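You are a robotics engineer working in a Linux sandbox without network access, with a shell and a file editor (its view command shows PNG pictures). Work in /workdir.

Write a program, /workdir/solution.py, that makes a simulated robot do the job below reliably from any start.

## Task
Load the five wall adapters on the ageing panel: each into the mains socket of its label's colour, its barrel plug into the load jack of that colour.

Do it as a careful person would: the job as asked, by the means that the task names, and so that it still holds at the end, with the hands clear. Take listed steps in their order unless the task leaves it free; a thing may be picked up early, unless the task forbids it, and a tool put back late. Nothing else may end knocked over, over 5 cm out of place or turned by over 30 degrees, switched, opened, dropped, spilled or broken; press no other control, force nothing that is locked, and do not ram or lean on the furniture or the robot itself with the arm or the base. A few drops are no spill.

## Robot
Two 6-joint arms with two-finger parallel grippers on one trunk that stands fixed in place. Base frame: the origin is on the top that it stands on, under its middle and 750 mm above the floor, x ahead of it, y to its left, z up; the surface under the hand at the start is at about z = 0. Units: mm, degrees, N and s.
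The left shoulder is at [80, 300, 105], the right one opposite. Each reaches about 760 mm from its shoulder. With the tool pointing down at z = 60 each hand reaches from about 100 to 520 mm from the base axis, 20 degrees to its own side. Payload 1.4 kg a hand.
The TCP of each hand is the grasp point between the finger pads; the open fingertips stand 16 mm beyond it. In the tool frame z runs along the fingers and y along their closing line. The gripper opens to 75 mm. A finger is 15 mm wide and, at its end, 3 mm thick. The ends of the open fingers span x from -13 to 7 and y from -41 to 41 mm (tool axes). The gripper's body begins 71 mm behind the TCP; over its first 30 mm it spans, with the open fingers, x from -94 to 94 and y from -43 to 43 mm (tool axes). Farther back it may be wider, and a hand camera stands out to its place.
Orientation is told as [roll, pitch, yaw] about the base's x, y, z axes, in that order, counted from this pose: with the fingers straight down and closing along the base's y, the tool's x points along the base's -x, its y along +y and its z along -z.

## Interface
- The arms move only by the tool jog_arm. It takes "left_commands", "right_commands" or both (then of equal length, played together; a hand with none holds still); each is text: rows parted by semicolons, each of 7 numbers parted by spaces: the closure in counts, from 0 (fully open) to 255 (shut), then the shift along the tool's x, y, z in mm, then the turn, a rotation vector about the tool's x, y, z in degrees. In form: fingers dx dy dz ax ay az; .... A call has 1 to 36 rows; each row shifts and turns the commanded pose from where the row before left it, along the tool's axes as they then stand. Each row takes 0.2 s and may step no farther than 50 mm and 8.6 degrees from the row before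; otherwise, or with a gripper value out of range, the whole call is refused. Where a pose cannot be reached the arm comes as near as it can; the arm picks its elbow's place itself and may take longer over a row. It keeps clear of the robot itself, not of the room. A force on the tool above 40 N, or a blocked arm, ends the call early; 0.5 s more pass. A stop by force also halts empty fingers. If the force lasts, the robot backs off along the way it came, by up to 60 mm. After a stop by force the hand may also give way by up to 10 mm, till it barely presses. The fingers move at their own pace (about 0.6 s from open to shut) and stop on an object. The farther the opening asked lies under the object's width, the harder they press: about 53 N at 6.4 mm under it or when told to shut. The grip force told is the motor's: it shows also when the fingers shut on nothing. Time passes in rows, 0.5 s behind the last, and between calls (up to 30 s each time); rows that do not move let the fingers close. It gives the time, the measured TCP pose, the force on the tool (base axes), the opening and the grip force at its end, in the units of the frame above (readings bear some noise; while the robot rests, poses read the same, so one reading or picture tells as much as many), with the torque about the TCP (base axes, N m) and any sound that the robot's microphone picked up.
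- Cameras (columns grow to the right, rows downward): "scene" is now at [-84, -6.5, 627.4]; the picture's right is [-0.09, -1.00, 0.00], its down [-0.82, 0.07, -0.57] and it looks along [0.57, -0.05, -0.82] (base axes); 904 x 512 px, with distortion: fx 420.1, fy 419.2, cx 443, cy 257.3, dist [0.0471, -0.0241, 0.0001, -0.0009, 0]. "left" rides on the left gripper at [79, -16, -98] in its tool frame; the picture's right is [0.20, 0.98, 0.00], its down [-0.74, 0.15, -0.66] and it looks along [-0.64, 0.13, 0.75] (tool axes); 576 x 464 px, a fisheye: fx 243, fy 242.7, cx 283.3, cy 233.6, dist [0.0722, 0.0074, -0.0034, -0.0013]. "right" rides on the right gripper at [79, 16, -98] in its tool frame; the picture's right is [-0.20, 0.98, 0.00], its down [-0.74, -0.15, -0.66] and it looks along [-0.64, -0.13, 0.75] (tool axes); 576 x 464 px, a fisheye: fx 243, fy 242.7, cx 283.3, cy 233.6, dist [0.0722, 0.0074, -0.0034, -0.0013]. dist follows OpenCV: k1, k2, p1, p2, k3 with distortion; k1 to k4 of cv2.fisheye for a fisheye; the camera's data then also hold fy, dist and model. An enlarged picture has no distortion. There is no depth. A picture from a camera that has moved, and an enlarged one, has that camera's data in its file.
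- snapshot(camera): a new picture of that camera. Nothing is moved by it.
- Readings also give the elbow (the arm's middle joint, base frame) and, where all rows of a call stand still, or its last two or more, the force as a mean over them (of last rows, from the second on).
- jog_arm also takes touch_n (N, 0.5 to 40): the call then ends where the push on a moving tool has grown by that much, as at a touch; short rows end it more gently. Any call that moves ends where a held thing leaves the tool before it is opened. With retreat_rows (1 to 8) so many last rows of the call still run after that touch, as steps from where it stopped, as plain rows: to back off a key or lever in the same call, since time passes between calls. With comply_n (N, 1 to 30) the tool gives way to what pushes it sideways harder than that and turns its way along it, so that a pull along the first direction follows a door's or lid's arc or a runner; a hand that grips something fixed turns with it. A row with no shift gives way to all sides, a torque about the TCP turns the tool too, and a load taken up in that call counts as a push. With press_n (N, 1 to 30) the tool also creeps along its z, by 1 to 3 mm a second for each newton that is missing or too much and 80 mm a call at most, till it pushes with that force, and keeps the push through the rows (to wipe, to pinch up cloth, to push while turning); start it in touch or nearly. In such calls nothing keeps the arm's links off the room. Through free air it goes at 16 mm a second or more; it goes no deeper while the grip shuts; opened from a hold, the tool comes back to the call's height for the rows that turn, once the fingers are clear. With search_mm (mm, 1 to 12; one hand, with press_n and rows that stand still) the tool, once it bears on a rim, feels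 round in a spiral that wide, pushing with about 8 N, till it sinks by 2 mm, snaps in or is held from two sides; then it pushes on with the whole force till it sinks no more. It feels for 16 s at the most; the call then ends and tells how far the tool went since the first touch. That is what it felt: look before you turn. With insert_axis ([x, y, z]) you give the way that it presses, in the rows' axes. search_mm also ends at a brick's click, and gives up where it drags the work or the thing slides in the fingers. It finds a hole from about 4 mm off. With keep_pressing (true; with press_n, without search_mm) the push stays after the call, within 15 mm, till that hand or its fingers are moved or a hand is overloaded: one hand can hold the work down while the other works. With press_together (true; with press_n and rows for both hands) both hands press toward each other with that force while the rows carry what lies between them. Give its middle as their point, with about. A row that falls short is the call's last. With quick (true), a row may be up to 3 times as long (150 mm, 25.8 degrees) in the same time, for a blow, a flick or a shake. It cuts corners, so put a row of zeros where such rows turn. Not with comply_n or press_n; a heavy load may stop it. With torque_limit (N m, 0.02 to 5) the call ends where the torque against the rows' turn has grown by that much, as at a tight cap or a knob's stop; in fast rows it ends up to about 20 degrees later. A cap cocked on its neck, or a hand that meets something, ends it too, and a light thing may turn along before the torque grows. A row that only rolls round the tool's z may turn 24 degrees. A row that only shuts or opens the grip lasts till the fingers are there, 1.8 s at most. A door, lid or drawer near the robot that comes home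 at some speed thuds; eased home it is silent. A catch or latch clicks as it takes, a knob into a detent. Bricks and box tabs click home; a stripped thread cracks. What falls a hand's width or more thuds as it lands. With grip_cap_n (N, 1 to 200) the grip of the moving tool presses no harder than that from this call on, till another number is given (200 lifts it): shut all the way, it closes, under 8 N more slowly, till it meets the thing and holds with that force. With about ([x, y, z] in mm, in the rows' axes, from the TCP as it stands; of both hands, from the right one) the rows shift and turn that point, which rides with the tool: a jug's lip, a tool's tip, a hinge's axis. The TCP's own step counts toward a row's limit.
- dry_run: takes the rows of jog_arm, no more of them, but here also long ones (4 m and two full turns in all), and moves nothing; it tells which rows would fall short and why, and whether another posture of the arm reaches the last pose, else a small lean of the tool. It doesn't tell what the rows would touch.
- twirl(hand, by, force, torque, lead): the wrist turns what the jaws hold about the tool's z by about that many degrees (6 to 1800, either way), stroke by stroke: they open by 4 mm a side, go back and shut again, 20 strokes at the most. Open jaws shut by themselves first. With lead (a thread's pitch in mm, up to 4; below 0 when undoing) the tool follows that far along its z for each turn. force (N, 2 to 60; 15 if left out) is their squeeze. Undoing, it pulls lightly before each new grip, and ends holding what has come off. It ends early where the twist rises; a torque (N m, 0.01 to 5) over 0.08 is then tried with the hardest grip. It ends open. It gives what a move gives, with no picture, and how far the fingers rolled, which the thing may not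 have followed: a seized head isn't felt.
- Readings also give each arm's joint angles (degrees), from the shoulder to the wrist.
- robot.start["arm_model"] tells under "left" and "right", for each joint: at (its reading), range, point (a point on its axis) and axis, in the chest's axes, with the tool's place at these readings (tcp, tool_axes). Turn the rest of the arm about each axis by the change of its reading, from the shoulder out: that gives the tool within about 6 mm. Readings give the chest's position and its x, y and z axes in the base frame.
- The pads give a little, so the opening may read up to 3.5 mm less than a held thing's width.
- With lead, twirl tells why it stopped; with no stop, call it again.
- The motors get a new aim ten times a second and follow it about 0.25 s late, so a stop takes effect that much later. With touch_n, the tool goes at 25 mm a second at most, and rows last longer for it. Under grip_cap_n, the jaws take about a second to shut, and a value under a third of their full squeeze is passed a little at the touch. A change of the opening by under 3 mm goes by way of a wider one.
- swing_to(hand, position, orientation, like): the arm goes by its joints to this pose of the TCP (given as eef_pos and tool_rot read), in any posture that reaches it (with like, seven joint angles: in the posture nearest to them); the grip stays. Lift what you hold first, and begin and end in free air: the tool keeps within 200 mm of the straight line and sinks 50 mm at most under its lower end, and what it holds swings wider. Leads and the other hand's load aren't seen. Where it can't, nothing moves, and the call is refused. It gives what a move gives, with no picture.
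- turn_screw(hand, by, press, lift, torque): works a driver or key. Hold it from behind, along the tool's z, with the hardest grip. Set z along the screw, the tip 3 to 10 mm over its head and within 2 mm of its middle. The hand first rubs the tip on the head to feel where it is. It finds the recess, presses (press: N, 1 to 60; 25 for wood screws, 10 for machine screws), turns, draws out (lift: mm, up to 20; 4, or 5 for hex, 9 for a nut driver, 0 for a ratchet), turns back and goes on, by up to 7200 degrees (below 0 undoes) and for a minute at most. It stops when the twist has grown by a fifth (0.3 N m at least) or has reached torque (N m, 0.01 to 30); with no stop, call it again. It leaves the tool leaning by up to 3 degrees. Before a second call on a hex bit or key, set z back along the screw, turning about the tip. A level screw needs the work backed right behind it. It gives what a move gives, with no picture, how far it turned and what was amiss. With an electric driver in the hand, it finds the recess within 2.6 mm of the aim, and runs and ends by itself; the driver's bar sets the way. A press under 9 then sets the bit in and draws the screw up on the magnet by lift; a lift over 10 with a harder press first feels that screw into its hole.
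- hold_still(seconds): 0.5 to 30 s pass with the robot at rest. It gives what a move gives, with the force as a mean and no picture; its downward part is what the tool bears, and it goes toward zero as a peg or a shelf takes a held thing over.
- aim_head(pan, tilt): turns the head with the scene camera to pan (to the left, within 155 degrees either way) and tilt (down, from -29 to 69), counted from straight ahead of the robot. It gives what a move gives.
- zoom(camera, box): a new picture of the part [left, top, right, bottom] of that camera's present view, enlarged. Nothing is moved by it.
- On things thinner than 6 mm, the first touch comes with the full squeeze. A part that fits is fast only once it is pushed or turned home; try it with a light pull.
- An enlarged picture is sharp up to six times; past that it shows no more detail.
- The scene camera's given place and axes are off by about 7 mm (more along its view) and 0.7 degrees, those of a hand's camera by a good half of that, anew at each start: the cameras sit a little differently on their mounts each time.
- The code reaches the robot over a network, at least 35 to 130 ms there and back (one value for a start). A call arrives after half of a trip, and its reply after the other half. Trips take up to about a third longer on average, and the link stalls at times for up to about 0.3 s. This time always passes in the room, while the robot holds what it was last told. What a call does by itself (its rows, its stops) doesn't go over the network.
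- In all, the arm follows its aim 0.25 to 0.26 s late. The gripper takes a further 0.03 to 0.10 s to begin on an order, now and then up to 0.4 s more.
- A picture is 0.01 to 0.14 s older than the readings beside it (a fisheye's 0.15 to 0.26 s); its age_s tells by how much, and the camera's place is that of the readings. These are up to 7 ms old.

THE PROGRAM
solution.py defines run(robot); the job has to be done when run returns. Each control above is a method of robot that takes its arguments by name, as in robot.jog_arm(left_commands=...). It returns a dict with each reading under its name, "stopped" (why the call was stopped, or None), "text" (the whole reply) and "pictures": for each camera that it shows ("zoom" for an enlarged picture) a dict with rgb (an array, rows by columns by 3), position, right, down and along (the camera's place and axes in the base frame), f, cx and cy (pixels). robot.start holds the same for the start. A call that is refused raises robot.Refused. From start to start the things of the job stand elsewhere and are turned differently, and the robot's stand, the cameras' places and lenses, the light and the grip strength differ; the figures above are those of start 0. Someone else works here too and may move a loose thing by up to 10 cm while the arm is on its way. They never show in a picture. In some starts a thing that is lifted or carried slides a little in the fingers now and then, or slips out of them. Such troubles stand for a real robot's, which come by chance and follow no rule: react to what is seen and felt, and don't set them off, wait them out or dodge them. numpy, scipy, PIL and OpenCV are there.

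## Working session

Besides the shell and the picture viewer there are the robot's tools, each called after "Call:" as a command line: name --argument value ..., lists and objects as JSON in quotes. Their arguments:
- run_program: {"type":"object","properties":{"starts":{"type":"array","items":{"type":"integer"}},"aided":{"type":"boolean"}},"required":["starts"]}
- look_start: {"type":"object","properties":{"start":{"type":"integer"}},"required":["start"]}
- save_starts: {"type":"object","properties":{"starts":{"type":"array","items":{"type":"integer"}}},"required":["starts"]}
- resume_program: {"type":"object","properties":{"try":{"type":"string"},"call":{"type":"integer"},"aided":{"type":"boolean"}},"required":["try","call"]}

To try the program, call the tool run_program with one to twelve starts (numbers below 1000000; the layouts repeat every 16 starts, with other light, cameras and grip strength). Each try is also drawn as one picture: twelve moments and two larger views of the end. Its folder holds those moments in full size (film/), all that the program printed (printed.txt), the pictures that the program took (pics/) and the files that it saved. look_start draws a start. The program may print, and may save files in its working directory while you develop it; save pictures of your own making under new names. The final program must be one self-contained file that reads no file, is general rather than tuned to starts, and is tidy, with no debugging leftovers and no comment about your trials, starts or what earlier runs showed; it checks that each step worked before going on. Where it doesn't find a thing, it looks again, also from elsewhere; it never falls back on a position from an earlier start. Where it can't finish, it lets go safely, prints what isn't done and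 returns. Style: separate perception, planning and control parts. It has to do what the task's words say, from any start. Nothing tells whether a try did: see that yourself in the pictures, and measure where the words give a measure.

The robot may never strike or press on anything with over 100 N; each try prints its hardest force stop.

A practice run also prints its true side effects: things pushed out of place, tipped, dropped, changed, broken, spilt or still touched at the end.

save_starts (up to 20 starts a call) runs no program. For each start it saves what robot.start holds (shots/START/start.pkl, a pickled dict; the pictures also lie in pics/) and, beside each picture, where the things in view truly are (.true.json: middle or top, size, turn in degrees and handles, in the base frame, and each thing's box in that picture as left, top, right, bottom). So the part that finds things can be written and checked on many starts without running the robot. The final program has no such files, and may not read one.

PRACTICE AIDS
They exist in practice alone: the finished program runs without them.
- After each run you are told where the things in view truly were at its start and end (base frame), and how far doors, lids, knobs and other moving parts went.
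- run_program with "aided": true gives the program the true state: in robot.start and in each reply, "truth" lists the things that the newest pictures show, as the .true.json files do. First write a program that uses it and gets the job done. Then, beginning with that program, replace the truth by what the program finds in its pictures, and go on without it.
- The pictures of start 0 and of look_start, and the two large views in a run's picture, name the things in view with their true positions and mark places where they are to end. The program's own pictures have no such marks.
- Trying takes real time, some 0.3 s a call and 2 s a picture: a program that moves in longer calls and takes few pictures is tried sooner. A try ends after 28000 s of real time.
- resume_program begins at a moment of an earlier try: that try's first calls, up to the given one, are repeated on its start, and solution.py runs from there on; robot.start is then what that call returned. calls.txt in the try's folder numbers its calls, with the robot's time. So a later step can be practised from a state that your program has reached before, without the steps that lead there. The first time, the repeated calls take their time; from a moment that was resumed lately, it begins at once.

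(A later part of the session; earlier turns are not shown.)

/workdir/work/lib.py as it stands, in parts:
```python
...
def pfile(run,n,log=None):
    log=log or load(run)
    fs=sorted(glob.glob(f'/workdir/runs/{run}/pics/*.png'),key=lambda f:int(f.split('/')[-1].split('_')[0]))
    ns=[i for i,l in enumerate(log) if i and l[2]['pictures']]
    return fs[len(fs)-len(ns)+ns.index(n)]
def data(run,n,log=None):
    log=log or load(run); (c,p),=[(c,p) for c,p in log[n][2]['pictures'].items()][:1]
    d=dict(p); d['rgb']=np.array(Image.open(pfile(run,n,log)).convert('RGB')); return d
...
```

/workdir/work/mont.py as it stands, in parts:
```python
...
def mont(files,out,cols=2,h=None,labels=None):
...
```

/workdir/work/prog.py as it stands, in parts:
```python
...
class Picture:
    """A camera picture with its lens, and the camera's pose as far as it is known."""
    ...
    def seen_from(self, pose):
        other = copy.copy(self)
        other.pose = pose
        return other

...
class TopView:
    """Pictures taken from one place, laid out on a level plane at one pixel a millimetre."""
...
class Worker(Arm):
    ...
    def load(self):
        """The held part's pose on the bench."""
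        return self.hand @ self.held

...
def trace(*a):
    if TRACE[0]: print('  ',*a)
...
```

View /workdir/work/b.png

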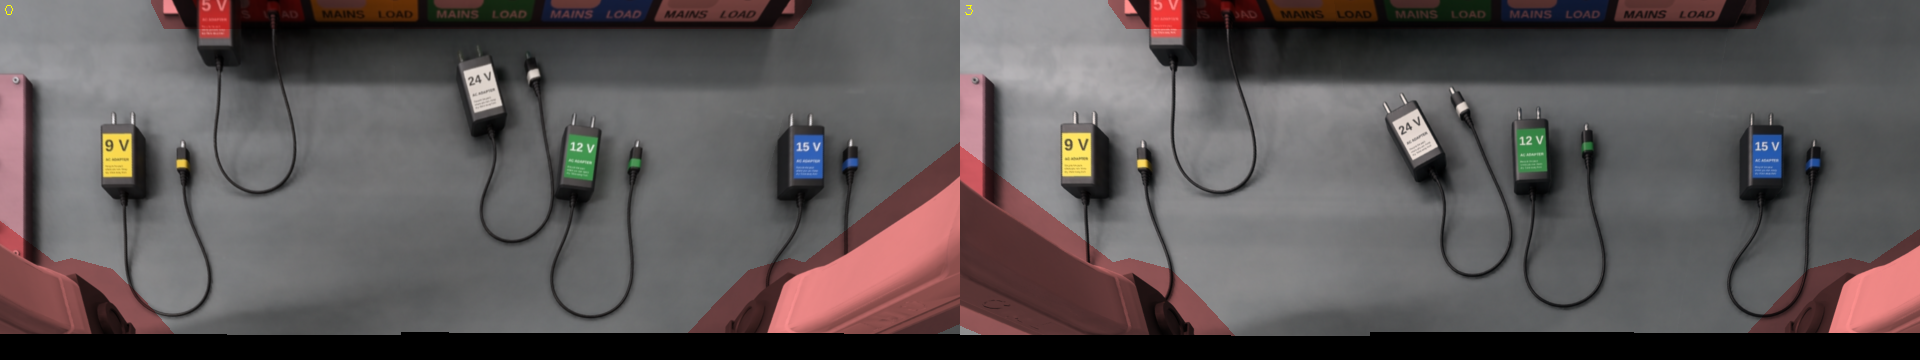

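Call:
run_program --starts '[2,3,4,5,6,7,8,9]' --aided true

```text
start 2: the program ran to its end; ended at 708 s after 650 calls; force stops 0; side effects: none; picture: runs/013_start2/film.png
truly, at the start (base frame, mm): red-label adapter lead middle [219.0, 75.0, 4.0]; red-label wall adapter middle [274.0, 159.0, 13.0], turned -53.0 degrees; red-ring barrel plug middle [317.0, 119.0, 6.0], turned -53.0 degrees; yellow-label adapter lead middle [185.0, 324.0, 4.0]; yellow-label wall adapter middle [284.0, 310.0, 13.0], turned -117.0 degrees; yellow-ring barrel plug middle [267.0, 254.0, 6.0], turned -117.0 degrees; green-label adapter lead middle [257.0, -179.0, 4.0]; green-label wall adapter middle [339.0, -122.0, 13.0], turned -75.0 degrees; green-ring barrel plug middle [364.0, -175.0, 6.0], turned -75.0 degrees; blue-label adapter lead middle [250.0, -312.0, 4.0]; blue-label wall adapter middle [338.0, -264.0, 13.0], turned -81.0 degrees; blue-ring barrel plug middle [357.0, -320.0, 6.0], turned -81.0 degrees; white-label adapter lead middle [271.0, -9.0, 4.0]; white-label wall adapter middle [353.0, 49.0, 13.0], turned -74.0 degrees; white-ring barrel plug middle [378.0, -4.0, 6.0], turned -74.0 degrees; green terminal block middle [339.0, 493.0, 19.0], turned 0.0 degrees
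truly, at the end (base frame, mm): red-label adapter lead middle [309.0, 215.0, 20.0]; red-label wall adapter middle [398.0, 250.0, 42.0], turned -90.0 degrees; red-ring barrel plug middle [412.0, 198.0, 42.0], turned -90.0 degrees; yellow-label adapter lead middle [322.0, 93.0, 34.0]; yellow-label wall adapter middle [397.0, 136.0, 42.0], turned -90.0 degrees; yellow-ring barrel plug middle [412.0, 84.0, 42.0], turned 90.0 degrees; green-label adapter lead middle [309.0, -9.0, 21.0]; green-label wall adapter middle [397.0, 22.0, 42.0], turned -90.0 degrees; green-ring barrel plug middle [412.0, -30.0, 42.0], turned -90.0 degrees; blue-label adapter lead middle [309.0, -128.0, 20.0]; blue-label wall adapter middle [397.0, -92.0, 41.0], turned -90.0 degrees; blue-ring barrel plug middle [412.0, -144.0, 42.0], turned -90.0 degrees; white-label adapter lead middle [315.0, -239.0, 32.0]; white-label wall adapter middle [397.0, -206.0, 42.0], turned -90.0 degrees; white-ring barrel plug middle [412.0, -258.0, 42.0], turned 90.0 degrees; copper rod coil middle [275.0, 495.0, 23.0], turned -90.0 degrees
All five adapters and their plugs are home.
real 1410s cpu 79s calls 651

start 3: the program ran to its end; ended at 758 s after 694 calls; force stops 0; side effects: none; picture: runs/013_start3/film.png
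truly, at the start (base frame, mm): red-label adapter lead middle [265.0, 177.0, 4.0]; red-label wall adapter middle [350.0, 230.0, 13.0], turned -78.0 degrees; red-ring barrel plug middle [373.0, 175.0, 6.0], turned -78.0 degrees; yellow-label adapter lead middle [256.0, 315.0, 4.0]; yellow-label wall adapter middle [350.0, 349.0, 13.0], turned -90.0 degrees; yellow-ring barrel plug middle [361.0, 291.0, 6.0], turned -90.0 degrees; green-label adapter lead middle [197.0, -79.0, 4.0]; green-label wall adapter middle [289.0, -41.0, 13.0], turned -87.0 degrees; green-ring barrel plug middle [302.0, -99.0, 6.0], turned -87.0 degrees; blue-label adapter lead middle [235.0, -252.0, 4.0]; blue-label wall adapter middle [321.0, -202.0, 13.0], turned -79.0 degrees; blue-ring barrel plug middle [342.0, -257.0, 6.0], turned -79.0 degrees; white-label adapter lead middle [232.0, 13.0, 3.0]; white-label wall adapter middle [304.0, 74.0, 13.0], turned -61.0 degrees; white-ring barrel plug middle [341.0, 28.0, 6.0], turned -61.0 degrees; burn-in chart middle [619.0, 237.0, 94.0], turned -86.0 degrees
truly, at the end (base frame, mm): red-label adapter lead middle [309.0, 267.0, 21.0]; red-label wall adapter middle [397.0, 300.0, 42.0], turned -90.0 degrees; red-ring barrel plug middle [412.0, 248.0, 42.0], turned -90.0 degrees; yellow-label adapter lead middle [322.0, 137.0, 33.0]; yellow-label wall adapter middle [398.0, 186.0, 42.0], turned -90.0 degrees; yellow-ring barrel plug middle [412.0, 134.0, 42.0], turned -60.0 degrees; green-label adapter lead middle [309.0, 41.0, 21.0]; green-label wall adapter middle [397.0, 72.0, 42.0], turned -90.0 degrees; green-ring barrel plug middle [412.0, 20.0, 42.0], turned -90.0 degrees; blue-label adapter lead middle [309.0, -78.0, 20.0];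 blue-label wall adapter middle [397.0, -42.0, 42.0], turned -90.0 degrees; blue-ring barrel plug middle [412.0, -94.0, 42.0], turned -90.0 degrees; white-label adapter lead middle [317.0, -193.0, 34.0]; white-label wall adapter middle [398.0, -156.0, 42.0], turned -90.0 degrees; white-ring barrel plug middle [412.0, -208.0, 42.0], turned 90.0 degrees; green terminal block middle [339.0, 543.0, 19.0], turned 0.0 degrees
Setback: the green barrel plug doesn't show where it lay.
Setback: the green barrel plug doesn't show where it lay.
Setback: the green barrel plug doesn't show where it lay.
All five adapters and their plugs are home.
real 1446s cpu 93s calls 695

start 4: the program ran to its end; ended at 851 s after 747 calls; force stops 0; side effects: none; picture: runs/013_start4/film.png
truly, at the start (base frame, mm): red-label adapter lead middle [217.0, 23.0, 4.0]; red-label wall adapter middle [294.0, 87.0, 13.0], turned -70.0 degrees; red-ring barrel plug middle [324.0, 36.0, 6.0], turned -70.0 degrees; yellow-label adapter lead middle [214.0, 156.0, 4.0]; yellow-label wall adapter middle [302.0, 204.0, 13.0], turned -81.0 degrees; yellow-ring barrel plug middle [321.0, 148.0, 6.0], turned -81.0 degrees; green-label adapter lead middle [193.0, -199.0, 4.0]; green-label wall adapter middle [276.0, -144.0, 13.0], turned -76.0 degrees; green-ring barrel plug middle [300.0, -198.0, 6.0], turned -76.0 degrees; blue-label adapter lead middle [190.0, -327.0, 4.0]; blue-label wall adapter middle [287.0, -304.0, 13.0], turned -97.0 degrees; blue-ring barrel plug middle [291.0, -363.0, 6.0], turned -97.0 degrees; white-label adapter lead middle [213.0, -49.0, 4.0]; white-label wall adapter middle [309.0, -22.0, 13.0], turned -94.0 degrees; white-ring barrel plug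 middle [316.0, -80.0, 6.0], turned -94.0 degrees; green terminal block middle [339.0, 443.0, 19.0], turned 0.0 degrees
truly, at the end (base frame, mm): red-label adapter lead middle [310.0, 164.0, 20.0]; red-label wall adapter middle [397.0, 200.0, 42.0], turned -90.0 degrees; red-ring barrel plug middle [412.0, 148.0, 42.0], turned -90.0 degrees; yellow-label adapter lead middle [323.0, 42.0, 34.0]; yellow-label wall adapter middle [397.0, 86.0, 42.0], turned -90.0 degrees; yellow-ring barrel plug middle [412.0, 34.0, 42.0], turned 90.0 degrees; green-label adapter lead middle [309.0, -59.0, 21.0]; green-label wall adapter middle [398.0, -28.0, 42.0], turned -90.0 degrees; green-ring barrel plug middle [412.0, -80.0, 42.0], turned -90.0 degrees; blue-label adapter lead middle [309.0, -177.0, 21.0]; blue-label wall adapter middle [397.0, -142.0, 42.0], turned -90.0 degrees; blue-ring barrel plug middle [412.0, -194.0, 42.0], turned -90.0 degrees; white-label adapter lead middle [340.0, -308.0, 36.0]; white-label wall adapter middle [397.0, -256.0, 42.0], turned -90.0 degrees; white-ring barrel plug middle [412.0, -308.0, 42.0], turned 90.0 degrees; green terminal block middle [339.0, 443.0, 19.0], turned 0.0 degrees
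Setback: the white adapter hasn't stayed home.
Setback: the fingers don't get round the white barrel plug.
All five adapters and their plugs are home.
real 1606s cpu 132s calls 748

start 5: the program ran to its end; ended at 718 s after 661 calls; force stops 0; side effects: none; picture: runs/013_start5/film.png
truly, at the start (base frame, mm): red-label adapter lead middle [250.0, 88.0, 4.0]; red-label wall adapter middle [346.0, 114.0, 13.0], turned -95.0 degrees; red-ring barrel plug middle [352.0, 56.0, 6.0], turned -95.0 degrees; yellow-label adapter lead middle [253.0, 313.0, 4.0]; yellow-label wall adapter middle [349.0, 285.0, 13.0], turned -126.0 degrees; yellow-ring barrel plug middle [324.0, 232.0, 6.0], turned -126.0 degrees; green-label adapter lead middle [258.0, -201.0, 4.0]; green-label wall adapter middle [341.0, -145.0, 13.0], turned -76.0 degrees; green-ring barrel plug middle [365.0, -199.0, 6.0], turned -76.0 degrees; blue-label adapter lead middle [200.0, -362.0, 4.0]; blue-label wall adapter middle [262.0, -284.0, 13.0], turned -58.0 degrees; blue-ring barrel plug middle [301.0, -328.0, 6.0], turned -58.0 degrees; white-label adapter lead middle [220.0, -77.0, 4.0]; white-label wall adapter middle [297.0, -13.0, 13.0], turned -70.0 degrees; white-ring barrel plug middle [327.0, -63.0, 6.0], turned -70.0 degrees; green terminal block middle [339.0, 443.0, 19.0], turned 0.0 degrees
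truly, at the end (base frame, mm): red-label adapter lead middle [309.0, 168.0, 21.0]; red-label wall adapter middle [397.0, 200.0, 42.0], turned -90.0 degrees; red-ring barrel plug middle [412.0, 148.0, 42.0], turned -90.0 degrees; yellow-label adapter lead middle [323.0, 38.0, 33.0]; yellow-label wall adapter middle [397.0, 86.0, 42.0], turned -90.0 degrees; yellow-ring barrel plug middle [412.0, 34.0, 42.0], turned 87.0 degrees; green-label adapter lead middle [309.0, -58.0, 21.0]; green-label wall adapter middle [397.0, -28.0, 42.0], turned -90.0 degrees; green-ring barrel plug middle [412.0, -80.0, 42.0], turned -90.0 degrees; blue-label adapter lead middle [309.0, -179.0, 20.0]; blue-label wall adapter middle [397.0, -142.0, 41.0], turned -91.0 degrees; blue-ring barrel plug middle [412.0, -194.0, 42.0], turned -90.0 degrees; white-label adapter lead middle [317.0, -297.0, 33.0]; white-label wall adapter middle [397.0, -256.0, 42.0], turned -90.0 degrees; white-ring barrel plug middle [412.0, -308.0, 42.0], turned 90.0 degrees; copper rod coil middle [275.0, 445.0, 23.0], turned -90.0 degrees
Setback: the left arm was held up: stopped in row 7 (left hand): the held thing left the tool; the commanded pose is now the measured one.
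All five adapters and their plugs are home.
real 1402s cpu 86s calls 662

start 6: the program ran to its end; ended at 1237 s after 1011 calls; force stops 0; side effects: none; picture: runs/013_start6/film.png
truly, at the start (base frame, mm): red-label adapter lead middle [250.0, 37.0, 4.0]; red-label wall adapter middle [336.0, 88.0, 13.0], turned -79.0 degrees; red-ring barrel plug middle [357.0, 33.0, 6.0], turned -79.0 degrees; yellow-label adapter lead middle [276.0, 249.0, 4.0]; yellow-label wall adapter middle [364.0, 295.0, 13.0], turned -82.0 degrees; yellow-ring barrel plug middle [382.0, 239.0, 6.0], turned -82.0 degrees; green-label adapter lead middle [213.0, -197.0, 4.0]; green-label wall adapter middle [306.0, -159.0, 13.0], turned -88.0 degrees; green-ring barrel plug middle [318.0, -217.0, 6.0], turned -88.0 degrees; blue-label adapter lead middle [247.0, -262.0, 4.0]; blue-label wall adapter middle [345.0, -284.0, 13.0], turned -122.0 degrees; blue-ring barrel plug middle [323.0, -338.0, 6.0], turned -122.0 degrees; white-label adapter lead middle [212.0, -52.0, 4.0]; white-label wall adapter middle [312.0, -41.0, 13.0], turned -104.0 degrees; white-ring barrel plug middle [308.0, -100.0, 6.0], turned -104.0 degrees; green terminal block middle [339.0, 443.0, 19.0], turned 0.0 degrees
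truly, at the end (base frame, mm): red-label adapter lead middle [310.0, 166.0, 20.0]; red-label wall adapter middle [397.0, 200.0, 42.0], turned -90.0 degrees; red-ring barrel plug middle [412.0, 148.0, 42.0], turned -90.0 degrees; yellow-label adapter lead middle [325.0, 41.0, 35.0]; yellow-label wall adapter middle [397.0, 86.0, 42.0], turned -90.0 degrees; yellow-ring barrel plug middle [412.0, 34.0, 42.0], turned 91.0 degrees; green-label adapter lead middle [324.0, -93.0, 26.0]; green-label wall adapter middle [397.0, -28.0, 42.0], turned -90.0 degrees; green-ring barrel plug middle [412.0, -80.0, 42.0], turned -90.0 degrees; blue-label adapter lead middle [325.0, -145.0, 26.0]; blue-label wall adapter middle [397.0, -142.0, 42.0], turned -90.0 degrees; blue-ring barrel plug middle [412.0, -194.0, 42.0], turned 78.0 degrees; white-label adapter lead middle [332.0, -298.0, 35.0]; white-label wall adapter middle [397.0, -255.0, 42.0], turned -91.0 degrees; white-ring barrel plug middle [412.0, -308.0, 42.0], turned 90.0 degrees; green terminal block middle [339.0, 443.0, 19.0], turned 0.0 degrees
Setback: the white adapter hasn't stayed home.
Setback: the fingers didn't shut cleanly on the white barrel plug.
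Setback: the fingers didn't shut cleanly on the white barrel plug.
Setback: the right arm was held up: out of reach.
Setback: the right arm was held up: out of reach.
Setback: the yellow barrel plug doesn't show where it lay.
Setback: the fingers don't get round the blue barrel plug.
Setback: the fingers don't get round the blue barrel plug.
All five adapters and their plugs are home.
real 2459s cpu 161s calls 1012

start 7: the program ran to its end; ended at 1045 s after 1021 calls; force stops 1, the hardest at 45 N; side effects: none; picture: runs/013_start7/film.png
truly, at the start (base frame, mm): red-label adapter lead middle [243.0, 110.0, 4.0]; red-label wall adapter middle [339.0, 136.0, 13.0], turned -94.0 degrees; red-ring barrel plug middle [345.0, 78.0, 6.0], turned -94.0 degrees; yellow-label adapter lead middle [219.0, 208.0, 4.0]; yellow-label wall adapter middle [302.0, 263.0, 13.0], turned -76.0 degrees; yellow-ring barrel plug middle [326.0, 209.0, 6.0], turned -76.0 degrees; green-label adapter lead middle [233.0, -175.0, 4.0]; green-label wall adapter middle [328.0, -144.0, 13.0], turned -92.0 degrees; green-ring barrel plug middle [337.0, -203.0, 6.0], turned -92.0 degrees; blue-label adapter lead middle [253.0, -328.0, 4.0]; blue-label wall adapter middle [352.0, -309.0, 13.0], turned -99.0 degrees; blue-ring barrel plug middle [353.0, -368.0, 6.0], turned -99.0 degrees; white-label adapter lead middle [262.0, -74.0, 4.0]; white-label wall adapter middle [358.0, -44.0, 13.0], turned -92.0 degrees; white-ring barrel plug middle [366.0, -102.0, 6.0], turned -92.0 degrees; green terminal block middle [339.0, 443.0, 19.0], turned 0.0 degrees
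truly, at the end (base frame, mm): red-label adapter lead middle [309.0, 170.0, 21.0]; red-label wall adapter middle [397.0, 200.0, 42.0], turned -90.0 degrees; red-ring barrel plug middle [412.0, 148.0, 42.0], turned -90.0 degrees; yellow-label adapter lead middle [191.0, 266.0, 4.0]; yellow-label wall adapter middle [291.0, 308.0, 13.0], turned -88.0 degrees; yellow-ring barrel plug middle [290.0, 249.0, 6.0], turned -89.0 degrees; green-label adapter lead middle [320.0, -60.0, 24.0]; green-label wall adapter middle [396.0, -29.0, 42.0], turned -88.0 degrees; green-ring barrel plug middle [411.0, -80.0, 42.0], turned -89.0 degrees; blue-label adapter lead middle [193.0, -376.0, 3.0]; blue-label wall adapter middle [287.0, -369.0, 13.0], turned -91.0 degrees; blue-ring barrel plug middle [290.0, -427.0, 6.0], turned -110.0 degrees; white-label adapter lead middle [279.0, -173.0, 30.0]; white-label wall adapter middle [397.0, -256.0, 42.0], turned -90.0 degrees; white-ring barrel plug middle [296.0, -51.0, 8.0], turned 163.0 degrees; green terminal block middle [339.0, 443.0, 19.0], turned 0.0 degrees
Setback: the right arm was held up: stopped in row 17 (right hand): the force on the tool passed its limit at 45 N (the readings are from after the stop); the commanded pose is now the measured one.
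Not plugged in: yellow adapter, blue adapter, yellow barrel plug, blue barrel plug, white barrel plug.
real 2155s cpu 294s calls 1022

start 8: the program ran to its end; ended at 822 s after 762 calls; force stops 0; side effects: none; picture: runs/013_start8/film.png
truly, at the start (base frame, mm): red-label adapter lead middle [264.0, 106.0, 4.0]; red-label wall adapter middle [360.0, 136.0, 13.0], turned -92.0 degrees; red-ring barrel plug middle [367.0, 78.0, 6.0], turned -92.0 degrees; yellow-label adapter lead middle [258.0, 229.0, 4.0]; yellow-label wall adapter middle [340.0, 288.0, 13.0], turned -74.0 degrees; yellow-ring barrel plug middle [365.0, 235.0, 6.0], turned -74.0 degrees; green-label adapter lead middle [226.0, -202.0, 4.0]; green-label wall adapter middle [311.0, -149.0, 13.0], turned -78.0 degrees; green-ring barrel plug middle [334.0, -204.0, 6.0], turned -78.0 degrees; blue-label adapter lead middle [243.0, -341.0, 4.0]; blue-label wall adapter middle [340.0, -316.0, 13.0], turned -95.0 degrees; blue-ring barrel plug middle [345.0, -374.0, 6.0], turned -95.0 degrees; white-label adapter lead middle [252.0, -94.0, 4.0]; white-label wall adapter middle [315.0, -17.0, 13.0], turned -59.0 degrees; white-ring barrel plug middle [353.0, -61.0, 6.0], turned -59.0 degrees; green terminal block middle [339.0, 443.0, 19.0], turned 0.0 degrees
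truly, at the end (base frame, mm): red-label adapter lead middle [309.0, 165.0, 22.0]; red-label wall adapter middle [397.0, 200.0, 42.0], turned -90.0 degrees; red-ring barrel plug middle [412.0, 148.0, 42.0], turned -90.0 degrees; yellow-label adapter lead middle [323.0, 42.0, 34.0]; yellow-label wall adapter middle [397.0, 86.0, 42.0], turned -90.0 degrees; yellow-ring barrel plug middle [412.0, 34.0, 42.0], turned 90.0 degrees; green-label adapter lead middle [309.0, -59.0, 21.0]; green-label wall adapter middle [397.0, -28.0, 42.0], turned -90.0 degrees; green-ring barrel plug middle [412.0, -80.0, 42.0], turned -90.0 degrees; blue-label adapter lead middle [309.0, -179.0, 20.0]; blue-label wall adapter middle [397.0, -142.0, 42.0], turned -90.0 degrees; blue-ring barrel plug middle [412.0, -194.0, 42.0], turned -90.0 degrees; white-label adapter lead middle [316.0, -295.0, 32.0]; white-label wall adapter middle [397.0, -256.0, 42.0], turned -90.0 degrees; white-ring barrel plug middle [412.0, -308.0, 42.0], turned 90.0 degrees; green terminal block middle [339.0, 443.0, 19.0], turned 0.0 degrees
Setback: the yellow barrel plug doesn't show where it lay.
Setback: the fingers didn't shut cleanly on the yellow barrel plug.
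Setback: the fingers didn't shut cleanly on the yellow barrel plug.
Setback: the yellow barrel plug doesn't show where it lay.
All five adapters and their plugs are home.
real 1565s cpu 105s calls 763

start 9: the program ran to its end; ended at 1504 s after 1367 calls; force stops 0; side effects: none; picture: runs/013_start9/film.png
truly, at the start (base frame, mm): red-label adapter lead middle [231.0, 120.0, 4.0]; red-label wall adapter middle [325.0, 154.0, 13.0], turned -90.0 degrees; red-ring barrel plug middle [335.0, 96.0, 6.0], turned -90.0 degrees; yellow-label adapter lead middle [231.0, 252.0, 4.0]; yellow-label wall adapter middle [317.0, 303.0, 13.0], turned -79.0 degrees; yellow-ring barrel plug middle [338.0, 248.0, 6.0], turned -79.0 degrees; green-label adapter lead middle [253.0, -143.0, 4.0]; green-label wall adapter middle [334.0, -83.0, 13.0], turned -73.0 degrees; green-ring barrel plug middle [361.0, -136.0, 6.0], turned -73.0 degrees; blue-label adapter lead middle [203.0, -329.0, 4.0]; blue-label wall adapter middle [272.0, -257.0, 13.0], turned -63.0 degrees; blue-ring barrel plug middle [308.0, -304.0, 6.0], turned -63.0 degrees; white-label adapter lead middle [262.0, 7.0, 4.0]; white-label wall adapter middle [358.0, 36.0, 13.0], turned -93.0 degrees; white-ring barrel plug middle [365.0, -22.0, 6.0], turned -93.0 degrees; green terminal block middle [339.0, 493.0, 19.0], turned 0.0 degrees
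truly, at the end (base frame, mm): red-label adapter lead middle [309.0, 217.0, 21.0]; red-label wall adapter middle [397.0, 250.0, 42.0], turned -90.0 degrees; red-ring barrel plug middle [412.0, 198.0, 42.0], turned -90.0 degrees; yellow-label adapter lead middle [323.0, 88.0, 33.0]; yellow-label wall adapter middle [397.0, 136.0, 42.0], turned -90.0 degrees; yellow-ring barrel plug middle [412.0, 84.0, 42.0], turned -1.0 degrees; green-label adapter lead middle [346.0, -23.0, 27.0]; green-label wall adapter middle [397.0, 22.0, 42.0], turned -90.0 degrees; green-ring barrel plug middle [412.0, -30.0, 42.0], turned 10.0 degrees; blue-label adapter lead middle [309.0, -127.0, 20.0]; blue-label wall adapter middle [397.0, -92.0, 42.0], turned -90.0 degrees; blue-ring barrel plug middle [412.0, -144.0, 42.0], turned -90.0 degrees; white-label adapter lead middle [386.0, -183.0, 61.0]; white-label wall adapter middle [397.0, -205.0, 42.0], turned -92.0 degrees; white-ring barrel plug middle [404.0, -233.0, 19.0], turned 67.0 degrees; green terminal block middle [339.0, 493.0, 19.0], turned 0.0 degrees
Setback: the fingers don't get round the white barrel plug.
Setback: the fingers don't get round the white barrel plug.
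Setback: the fingers don't get round the white barrel plug.
Setback: the fingers don't get round the white barrel plug.
Setback: the fingers don't get round the white barrel plug.
Setback: the fingers don't get round the white barrel plug.
Setback: the white barrel plug doesn't show where it lay.
Setback: the white barrel plug hasn't stayed home.
Not plugged in: white barrel plug.
real 3286s cpu 346s calls 1368
```

```bash
cd /workdir/work; cat > sm.sh <<'E'
#!/bin/bash
# the odd parts of runs: lines round anything that isn't a plain move
for r in "$@"; do echo "== $r"; grep "MOVE\|PRINT\|TEXT\|MISSING \['\|REFUSED\|NOTE" ../runs/$r/trace.txt | grep -v "TEXT \['heard: snap'\]\|arm was blocked\|All five" | grep -B1 -A${A:-0} --no-group-separator -v MOVE | sed 's/barrel //; s/\.0 / /g; s/\. / /g; s/\.\]/]/g; s/MOVE //; s/the commanded pose is now the measured one//; s/array//g; s/PRINT Setback: the//; s/NOTE //' | cut -c1-150; done
E
./sm.sh 013_start{3,4,5,6,7,8,9}
```

```text
== 013_start3
[403] green plug left [-126 -143] -42 -> [-17 -30] 0 grip 35 0 8 0 False
[423]  green plug doesn't show where it lay.
[430] green plug left [-126 -143] -42 -> [-17 -30] 0 grip 30 -3 8 0 False
[441]  green plug doesn't show where it lay.
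[448] green plug left [-126 -143] -42 -> [-17 -30] 0 grip 35 0 4 0 False
[459]  green plug doesn't show where it lay.
== 013_start4
[254] white adapter right [-123 29] -2 -> [-32 -206] 0 grip 25 0 8 0 False
[295]  white adapter hasn't stayed home.
[328] white plug right [-105 -56] -164 -> [-160 -200] -35 grip -10 -3 8 180 False
[332] elsewhere [-104.52 -57.04 5.4 ] [0.85 3.79 23.47]
[338] white plug right [-105 -57] 23 -> [-130 -200] 0 grip 10 0 8 0 False
[366] search white plug [-122.66 -195.34]
[371] found (([-124.61, -192.47, 7.55]), ([3.85, -15.63, 171.09]))
[374] white plug right [-125 -192] 171 -> [-160 -200] -35 grip -10 -3 8 180 True
[393]  fingers don't get round the white plug.
== 013_start5
[99] red adapter left [-84 165] -4 -> [-32 250] 0 grip 25 0 8 0 False
[116] TEXT ['stopped in row 7 (left hand): the held thing left the tool; ']
[116]  left arm was held up: stopped in row 7 (left hand): the held thing left the tool; .
== 013_start6
[263] white adapter right [-120 11] -12 -> [-32 -206] 0 grip 25 0 8 0 False
[328]  white adapter hasn't stayed home.
[363] white plug right [-116 -71] 28 -> [-160 -220] 0 grip 0 0 4 0 False
[384]  fingers didn't shut cleanly on the white plug.
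[392] white plug right [-116 -72] 28 -> [-160 -220] 0 grip 0 0 4 0 False
[404]  fingers didn't shut cleanly on the white plug.
[444] white plug right [-157 -220] -60 -> [-17 -258] 0 grip 30 -3 8 0 True
[466] TEXT ["right hand out of reach, approached as far as the arm can: row 16 (row 16: the arm would meet the robot's body; short by 3 mm and 3 degre
[466]  right arm was held up: out of reach.
[483] white plug right [-157 -221] -60 -> [-17 -258] 0 grip 25 -3 8 0 True
[502] TEXT ["right hand out of reach, approached as far as the arm can: row 16 (row 16: the arm would meet the robot's body; short by 3 mm and 3 degre
[502]  right arm was held up: out of reach.
[670] yellow plug left [-135 281] 48 -> [-17 84] 0 grip 30 0 8 0 True
[683]  yellow plug doesn't show where it lay.
[790] blue plug right [-188 -205] -132 -> [-190 -160] -35 grip 0 0 8 180 True
[812]  fingers don't get round the blue plug.
[819] blue plug right [-188 -205] -132 -> [-190 -160] -35 grip -10 -3 8 180 True
[844]  fingers don't get round the blue plug.
== 013_start7
[254] white adapter right [-74 7] -2 -> [-32 -206] 0 grip 25 0 8 0 False
[299] search white plug [-61.68 -68.66]
[304] found (([-61.47, -72.16, 5.05]), ([-13.5 , 4.78, 14.76]))
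[399] white plug right [-61 -72] 15 -> [-17 -258] 0 grip 30 0 8 0 True
[404] search white plug [-61.47 -72.16]
[456] found None
[462] white plug right [-141 34] 62 -> [-17 -258] 0 grip 30 0 8 0 True
[466] elsewhere [-140.92 30.82 7.36] [4.19 0.38 -121.27]
[472] white plug left [-141 31] -121 -> [-220 -200] -35 grip 35 0 8 0 True
[476] elsewhere [-138.87 33.16 6.02] [2.73 -5.04 60.74]
[482] white plug right [-139 33] 61 -> [-17 -258] 0 grip 30 0 8 0 True
[486] elsewhere [-141.13 30.38 7.07] [3.51 0.56 -120.63]
[492] white plug left [-141 30] -121 -> [-220 -200] -35 grip 35 0 8 0 True
[496] elsewhere [-138.91 32.19 6.42] [3.35 -5.08 60.58]
[502] white plug right [-139 32] 61 -> [-17 -258] 0 grip 30 0 8 0 True
[528] TEXT ['stopped in row 17 (right hand): the force on the tool passed its limit at 45 N (the readings are from after the stop); ']
[528]  right arm was held up: stopped in row 17 (right hand): the force on the tool passed its limit at 45 N (the readings are from after the stop); .
[546] white plug right [-132 -3] 80 -> [-17 -258] 0 grip 35 -3 8 0 True
[551] search white plug [-132.2 -3.34]
[556] found (([-129.31, -3.59, 2.52]), ([-1.38, -1.15, 76.56]))
[562] white plug right [-129 -4] 77 -> [-17 -258] 0 grip 35 -3 8 0 True
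[567] search white plug [-129.31 -3.59]
[572] found (([-129.08, -3.41, 3.14]), ([0.2, -0.6, 76.4]))
[578] white plug right [-129 -3] 76 -> [-17 -258] 0 grip 35 -3 8 0 True
[583] search white plug [-129.08 -3.41]
[588] found (([-126.47, -3.99, 3.39]), ([-15.6 , -3.3 , 75.21]))
[594] white plug right [-126 -4] 75 -> [-17 -258] 0 grip 35 -3 8 0 True
[599] search white plug [-126.47 -3.99]
[604] found (([-129.28, -3.28, 3.13]), ([-0.87, -0.22, 76.37]))
[610] white plug right [-129 -3] 76 -> [-17 -258] 0 grip 35 -3 8 0 True
[615] search white plug [-129.28 -3.28]
[620] found (([-128.83, -3.29, 3.33]), ([1.25, -1.21, 76.08]))
[626] white plug right [-129 -3] 76 -> [-17 -258] 0 grip 35 -3 8 0 True
[631] search white plug [-128.83 -3.29]
[636] found (([-128.82, -3.4 , 3.16]), ([-0.4 , -0.89, 76.44]))
[642] white plug right [-129 -3] 76 -> [-17 -258] 0 grip 35 -3 8 0 True
[647] search white plug [-128.82 -3.4 ]
[652] found (([-128.98, -3.81, 3.25]), ([-0.45, -1.28, 76.28]))
[658] white plug right [-129 -4] 76 -> [-17 -258] 0 grip 35 -3 8 0 True
[663] search white plug [-128.98 -3.81]
[668] found (([-128.93, -3.37, 3.08]), ([-0.7 , -0.83, 76.5 ]))
[674] white plug right [-129 -3] 77 -> [-17 -258] 0 grip 35 -3 8 0 True
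[679] search white plug [-128.93 -3.37]
[684] found (([-128.52, -3.66, 2.99]), ([-0.23, -1.35, 76.25]))
[690] white plug right [-129 -4] 76 -> [-17 -258] 0 grip 35 -3 8 0 True
[695] search white plug [-128.52 -3.66]
[700] found (([-129.38, -3.52, 2.49]), ([-0.52, -1.3 , 76.5 ]))
[706] white plug right [-129 -4] 77 -> [-17 -258] 0 grip 35 -3 8 0 True
[711] search white plug [-129.38 -3.52]
[716] found (([-128.95, -3.49, 3.07]), ([-0.42, -1.05, 76.64]))
[722] white plug right [-129 -3] 77 -> [-17 -258] 0 grip 35 -3 8 0 True
[727] search white plug [-128.95 -3.49]
[732] found (([-126.59, -4.09, 3.37]), ([-16.21, -3.38, 75.51]))
[738] white plug right [-127 -4] 76 -> [-17 -258] 0 grip 35 -3 8 0 True
[743] search white plug [-126.59 -4.09]
[748] found (([-128.74, -3.47, 2.93]), ([-0.92, -1.2 , 76.71]))
[754] white plug right [-129 -3] 77 -> [-17 -258] 0 grip 35 -3 8 0 True
[759] search white plug [-128.74 -3.47]
[764] found (([-127.64, -3.68, 3.87]), ([-1.12, -2.2 , 74.99]))
[770] white plug right [-128 -4] 75 -> [-17 -258] 0 grip 35 -3 8 0 True
[775] search white plug [-127.64 -3.68]
[780] found (([-127.18, -3.63, 3.07]), ([-15.69, -3.3 , 75.31]))
[786] white plug right [-127 -4] 75 -> [-17 -258] 0 grip 35 -3 8 0 True
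[791] search white plug [-127.18 -3.63]
[796] found (([-127.2 , -3.67, 4.03]), ([-16.35, -2.89, 75.09]))
[802] white plug right [-127 -4] 75 -> [-17 -258] 0 grip 35 -3 8 0 True
[807] search white plug [-127.2 -3.67]
[812] found (([-128 , -2.63, 3.53]), ([-0.6 , -0.78, 76.81]))
[818] white plug right [-128 -3] 77 -> [-17 -258] 0 grip 35 -3 8 0 True
[823] search white plug [-128 -2.63]
[828] found (([-128.89, -3.52, 2.76]), ([-0.78, -1.32, 76.74]))
[834] white plug right [-129 -4] 77 -> [-17 -258] 0 grip 35 -3 8 0 True
[839] search white plug [-128.89 -3.52]
[844] found (([-125.76, -3 , 3.75]), ([-16.49, -3.49, 75.81]))
[850] white plug right [-126 -3] 76 -> [-17 -258] 0 grip 35 -3 8 0 True
[855] search white plug [-125.76 -3 ]
[860] found (([-128.77, -3.41, 3.07]), ([-0.04, -1.07, 76.26]))
[866] white plug right [-129 -3] 76 -> [-17 -258] 0 grip 35 -3 8 0 True
[871] search white plug [-128.77 -3.41]
[876] found (([-127.31, -3.84, 3.47]), ([0.62, -2.32, 74.83]))
[882] white plug right [-127 -4] 75 -> [-17 -258] 0 grip 35 -3 8 0 True
[887] search white plug [-127.31 -3.84]
[892] found (([-126.84, -3.58, 3.72]), ([-16.03, -3.24, 75.37]))
[898] white plug right [-127 -4] 75 -> [-17 -258] 0 grip 35 -3 8 0 True
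[903] search white plug [-126.84 -3.58]
[908] found (([-126.74, -3.82, 3.49]), ([-15.78, -3.14, 75.12]))
[914] white plug right [-127 -4] 75 -> [-17 -258] 0 grip 35 -3 8 0 True
[919] search white plug [-126.74 -3.82]
[924] found (([-128.53, -4.33, 3.11]), ([-0.64, -1.64, 76.49]))
[930] white plug right [-129 -4] 76 -> [-17 -258] 0 grip 35 -3 8 0 True
[935] search white plug [-128.53 -4.33]
[940] found (([-127.4 , -4.1 , 3.65]), ([-0.36, -2.55, 75.04]))
[946] white plug right [-127 -4] 75 -> [-17 -258] 0 grip 35 -3 8 0 True
[951] search white plug [-127.4 -4.1]
[956] found (([-127.22, -3.93, 3.56]), ([-15.72, -3.26, 75.73]))
[962] white plug right [-127 -4] 76 -> [-17 -258] 0 grip 35 -3 8 0 True
[967] search white plug [-127.22 -3.93]
[972] found (([-127.06, -4.22, 3.8 ]), ([-16.21, -3.3 , 75.49]))
[978] white plug right [-127 -4] 75 -> [-17 -258] 0 grip 35 -3 8 0 True
[983] search white plug [-127.06 -4.22]
[988] found (([-128.89, -3.29, 2.98]), ([-0.42, -0.77, 76.64]))
[994] white plug right [-129 -3] 77 -> [-17 -258] 0 grip 35 -3 8 0 True
[999] search white plug [-128.89 -3.29]
[1004] found (([-128.73, -3.33, 2.66]), ([-0.75, -1.28, 76.63]))
[1010] white plug right [-129 -3] 77 -> [-17 -258] 0 grip 35 -3 8 0 True
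[1015] search white plug [-128.73 -3.33]
[1020] found (([-127.42, -4.18, 3.61]), ([-17.23, -3.28, 75.81]))
[1021] PRINT Not plugged in: yellow adapter, blue adapter, yellow plug, blue barrel plug, white barrel plug.
== 013_start8
[498] yellow plug left [-137 280] 50 -> [-17 84] 0 grip 30 0 8 0 True
[511]  yellow plug doesn't show where it lay.
[518] yellow plug left [-132 279] 54 -> [-17 84] 0 grip 25 -3 8 0 True
[523] search yellow plug [-131.82 278.82]
[533] found (([-130.21, 276.67, 4.06]), ([1.62, -2.66, 52.96]))
[539] yellow plug left [-130 277] 53 -> [-17 84] 0 grip 25 -3 8 0 True
[556]  fingers didn't shut cleanly on the yellow plug.
[564] yellow plug left [-132 279] 56 -> [-17 84] 0 grip 30 0 4 0 True
[569] search yellow plug [-132.14 278.82]
[574] found (([-131.1 , 278.01, 6.58]), ([20.88, 1.11, 51.96]))
[580] yellow plug left [-131 278] 52 -> [-17 84] 0 grip 30 0 4 0 True
[598]  fingers didn't shut cleanly on the yellow plug.
[606] yellow plug right [-131 278] 62 -> [-17 84] 0 grip 35 -3 8 0 True
[619]  yellow plug doesn't show where it lay.
== 013_start9
[257] white adapter right [-74 36] -2 -> [-32 -206] 0 grip 25 0 8 0 False
[304] search white plug [-64.64 -46.16]
[313] found (([-61.05, -48.24, 4.44]), ([0.56, 1.01, 25.83]))
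[414] white plug right [-61 -48] 26 -> [-17 -258] 0 grip 30 0 8 0 True
[418] elsewhere [-101.09 2.33 3.23] [-3.59 0.32 143.14]
[460] white plug right [-162 -199] -146 -> [-160 -200] -35 grip 0 0 8 180 True
[464] elsewhere [-161.46 -200.3 7.15] [-15.37 -2.16 -172.75]
[503] white plug right [-166 -203] 6 -> [-17 -258] 0 grip 30 0 8 0 True
[528]  fingers don't get round the white plug.
[535] white plug right [-172 -209] -10 -> [-17 -258] 0 grip 25 -3 8 0 True
[540] search white plug [-171.86 -209.14]
[550] found (([-170.09, -207.05, 5.83]), ([-1.26, -3.5 , -3.26]))
[556] white plug right [-170 -207] -3 -> [-17 -258] 0 grip 25 -3 8 0 True
[579]  fingers don't get round the white plug.
[586] white plug right [-165 -209] -10 -> [-17 -258] 0 grip 20 0 4 0 True
[590] elsewhere [-165.93 -206.66 6.52] [0.13 9.71 -177.13]
[596] white plug right [-166 -207] -177 -> [-160 -220] -35 grip 0 -3 4 180 True
[601] search white plug [-165.93 -206.66]
[606] found (([-163.83, -208.15, 5.39]), ([-9.77, 10.54, -177.05]))
[612] white plug right [-164 -208] -177 -> [-160 -220] -35 grip 0 -3 4 180 True
[617] search white plug [-163.83 -208.15]
[622] found (([-164.32, -208.32, 5.38]), ([-7.66, 10.98, -175.84]))
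[628] white plug right [-164 -208] -176 -> [-160 -220] -35 grip 0 -3 4 180 True
[633] search white plug [-164.32 -208.32]
[638] found (([-164.75, -209.03, 5.44]), ([-23.17, 10.28, -178.11]))
[644] white plug right [-165 -209] -178 -> [-160 -220] -35 grip 0 -3 4 180 True
[649] search white plug [-164.75 -209.03]
[693] found None
[699] white plug right [-165 -209] -10 -> [-17 -258] 0 grip 20 0 4 0 True
[703] elsewhere [-163.93 -207.68 4.75] [8.58 7.7 178.21]
[709] white plug right [-164 -208] 178 -> [-160 -220] -35 grip 0 -3 4 180 True
[714] search white plug [-163.93 -207.68]
[724] found (([-167.15, -207.05, 7.04]), ([-3.26, -3.13, 94.76]))
[730] white plug right [-167 -207] 95 -> [-17 -258] 0 grip 30 0 4 0 True
[735] search white plug [-167.15 -207.05]
[781] found None
[787] white plug right [-166 -209] 176 -> [-160 -220] -35 grip 0 -3 4 180 True
[792] search white plug [-166.14 -209.14]
[802] found (([-165.54, -207.96, 5.27]), ([-10.81, -7.34, -7.71]))
[808] white plug right [-166 -208] -8 -> [-17 -258] 0 grip 20 0 4 0 True
[831]  fingers don't get round the white plug.
[838] white plug right [-162 -209] -6 -> [-17 -258] 0 grip 30 -3 8 0 True
[860]  fingers don't get round the white plug.
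[1057] white plug right [-151 -208] 170 -> [-160 -220] -35 grip 0 -3 4 180 True
[1062] search white plug [-151.48 -207.84]
[1067] found (([-149.98, -206.24, 5.24]), ([9.25, 10.95, -169.32]))
[1073] white plug right [-150 -206] -169 -> [-160 -220] -35 grip 0 -3 4 180 True
[1099]  fingers don't get round the white plug.
[1106] white plug right [-153 -208] 170 -> [-160 -220] -35 grip -10 0 8 180 True
[1111] search white plug [-152.66 -208 ]
[1116] found (([-150.16, -207.02, 5.63]), ([8.61, 10.8 , -170.9 ]))
[1122] white plug right [-150 -207] -171 -> [-160 -220] -35 grip -10 0 8 180 True
[1154]  fingers don't get round the white plug.
[1162] white plug right [-162 -207] -180 -> [-160 -220] -35 grip 0 -3 4 180 True
[1167] search white plug [-161.52 -206.86]
[1172] found (([-160.21, -206.08, 5.29]), ([10.22, 8.83, -166.23]))
[1178] white plug right [-160 -206] -166 -> [-160 -220] -35 grip 0 -3 4 180 True
[1195]  white plug doesn't show where it lay.
[1202] white plug right [-163 -200] 162 -> [-160 -200] -35 grip -10 0 8 180 True
[1207] elsewhere [-162.27 -198.49 5.44] [-2.45 -2.78 111.22]
[1213] white plug right [-162 -198] 111 -> [-17 -258] 0 grip 25 0 8 0 True
[1316]  white plug hasn't stayed home.
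[1321] MISSING ['white plug']
[1321] search white plug [-17.3 -258 ]
[1366] found None
[1367] PRINT Not plugged in: white plug.
```

```bash
cd /workdir/work; sed -i 's/| cut -c1-150; done/| cut -c1-130 | head -${N:-22}; done/' sm.sh; cat > shows.py <<'E'
# shows.py cols height run:call,call ... ; t prefix = top view of the survey at or before the call
import sys,os; from lib import *; import mont
from prog import *
cols=int(sys.argv[1]); h=int(sys.argv[2]); ims=[];lab=[]
for a in sys.argv[3:]:
    run,cs=a.split(':'); short=run; run=glob.glob('/workdir/runs/%03d_start%s'%(int(run.split('.')[0]),run.split('.')[1]))[0].split('/')[-1]; log=load(run)
    have=[n for n in range(1,len(log)) if log[n][2]['pictures']]
    for c in cs.split(','):
        if c[0]=='t':
            c,*yy=c[1:].split('@'); y=int(yy[0]) if yy else 0; w=175 if yy else 420
            n,kept=[(n,k) for n in have if n<=int(c) for k in log[n][2].get('kept',[]) if k[0]=='survey'][-1]
            ps=[Picture(data(run,i,log),kept[2]).seen_from(kept[1]) for i in(n-2,n,n-1)]
            v=TopView(ps,(-270,y-w),(30,y+w),15); im=np.ascontiguousarray(bgr(255*(np.maximum(v.rgb,0)/255)**.7).transpose(1,0,2)[::-1,::-1])
        else:
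            n=max(n for n in have if n<=int(c)); im=(255*(cv2.imread(pfile(run,n,log))/255)**.7).astype(np.uint8)
        ims.append(im); lab.append(f'{short} {n}')
if os.path.exists('a.png'): os.remove('a.png')
mont.mont(ims,'a.png',cols,h,lab)
E
python3 shows.py 5 300 13.4:t328,295,332,t366,371 13.6:t363,328,t790,383,793 13.7:t299,304,t399,465,550 13.9:t304,313,t414,t460,506 13.3:422,423 13.8:502,511,555
```

```text
(no output)
```

View /workdir/work/a.png

```text
read_image /workdir/work/a.png failed: ret.returncode=1, ret.stderr=b'convert: the picture is 4200x1500 pixels; each side may be at most 4096\n'
```

```bash
cd /workdir/work; python3 shows.py 5 300 13.4:t328@-130,295,332,t366@-130,371 13.6:t363@-130,328,t790@-130,383,793 13.7:t299@-130,304,t399@-100,465,550 13.9:t304@-130,313,t414@-100,t460@-130,506 13.3:422,423 13.8:502,511,555
```

```text
(no output)
```

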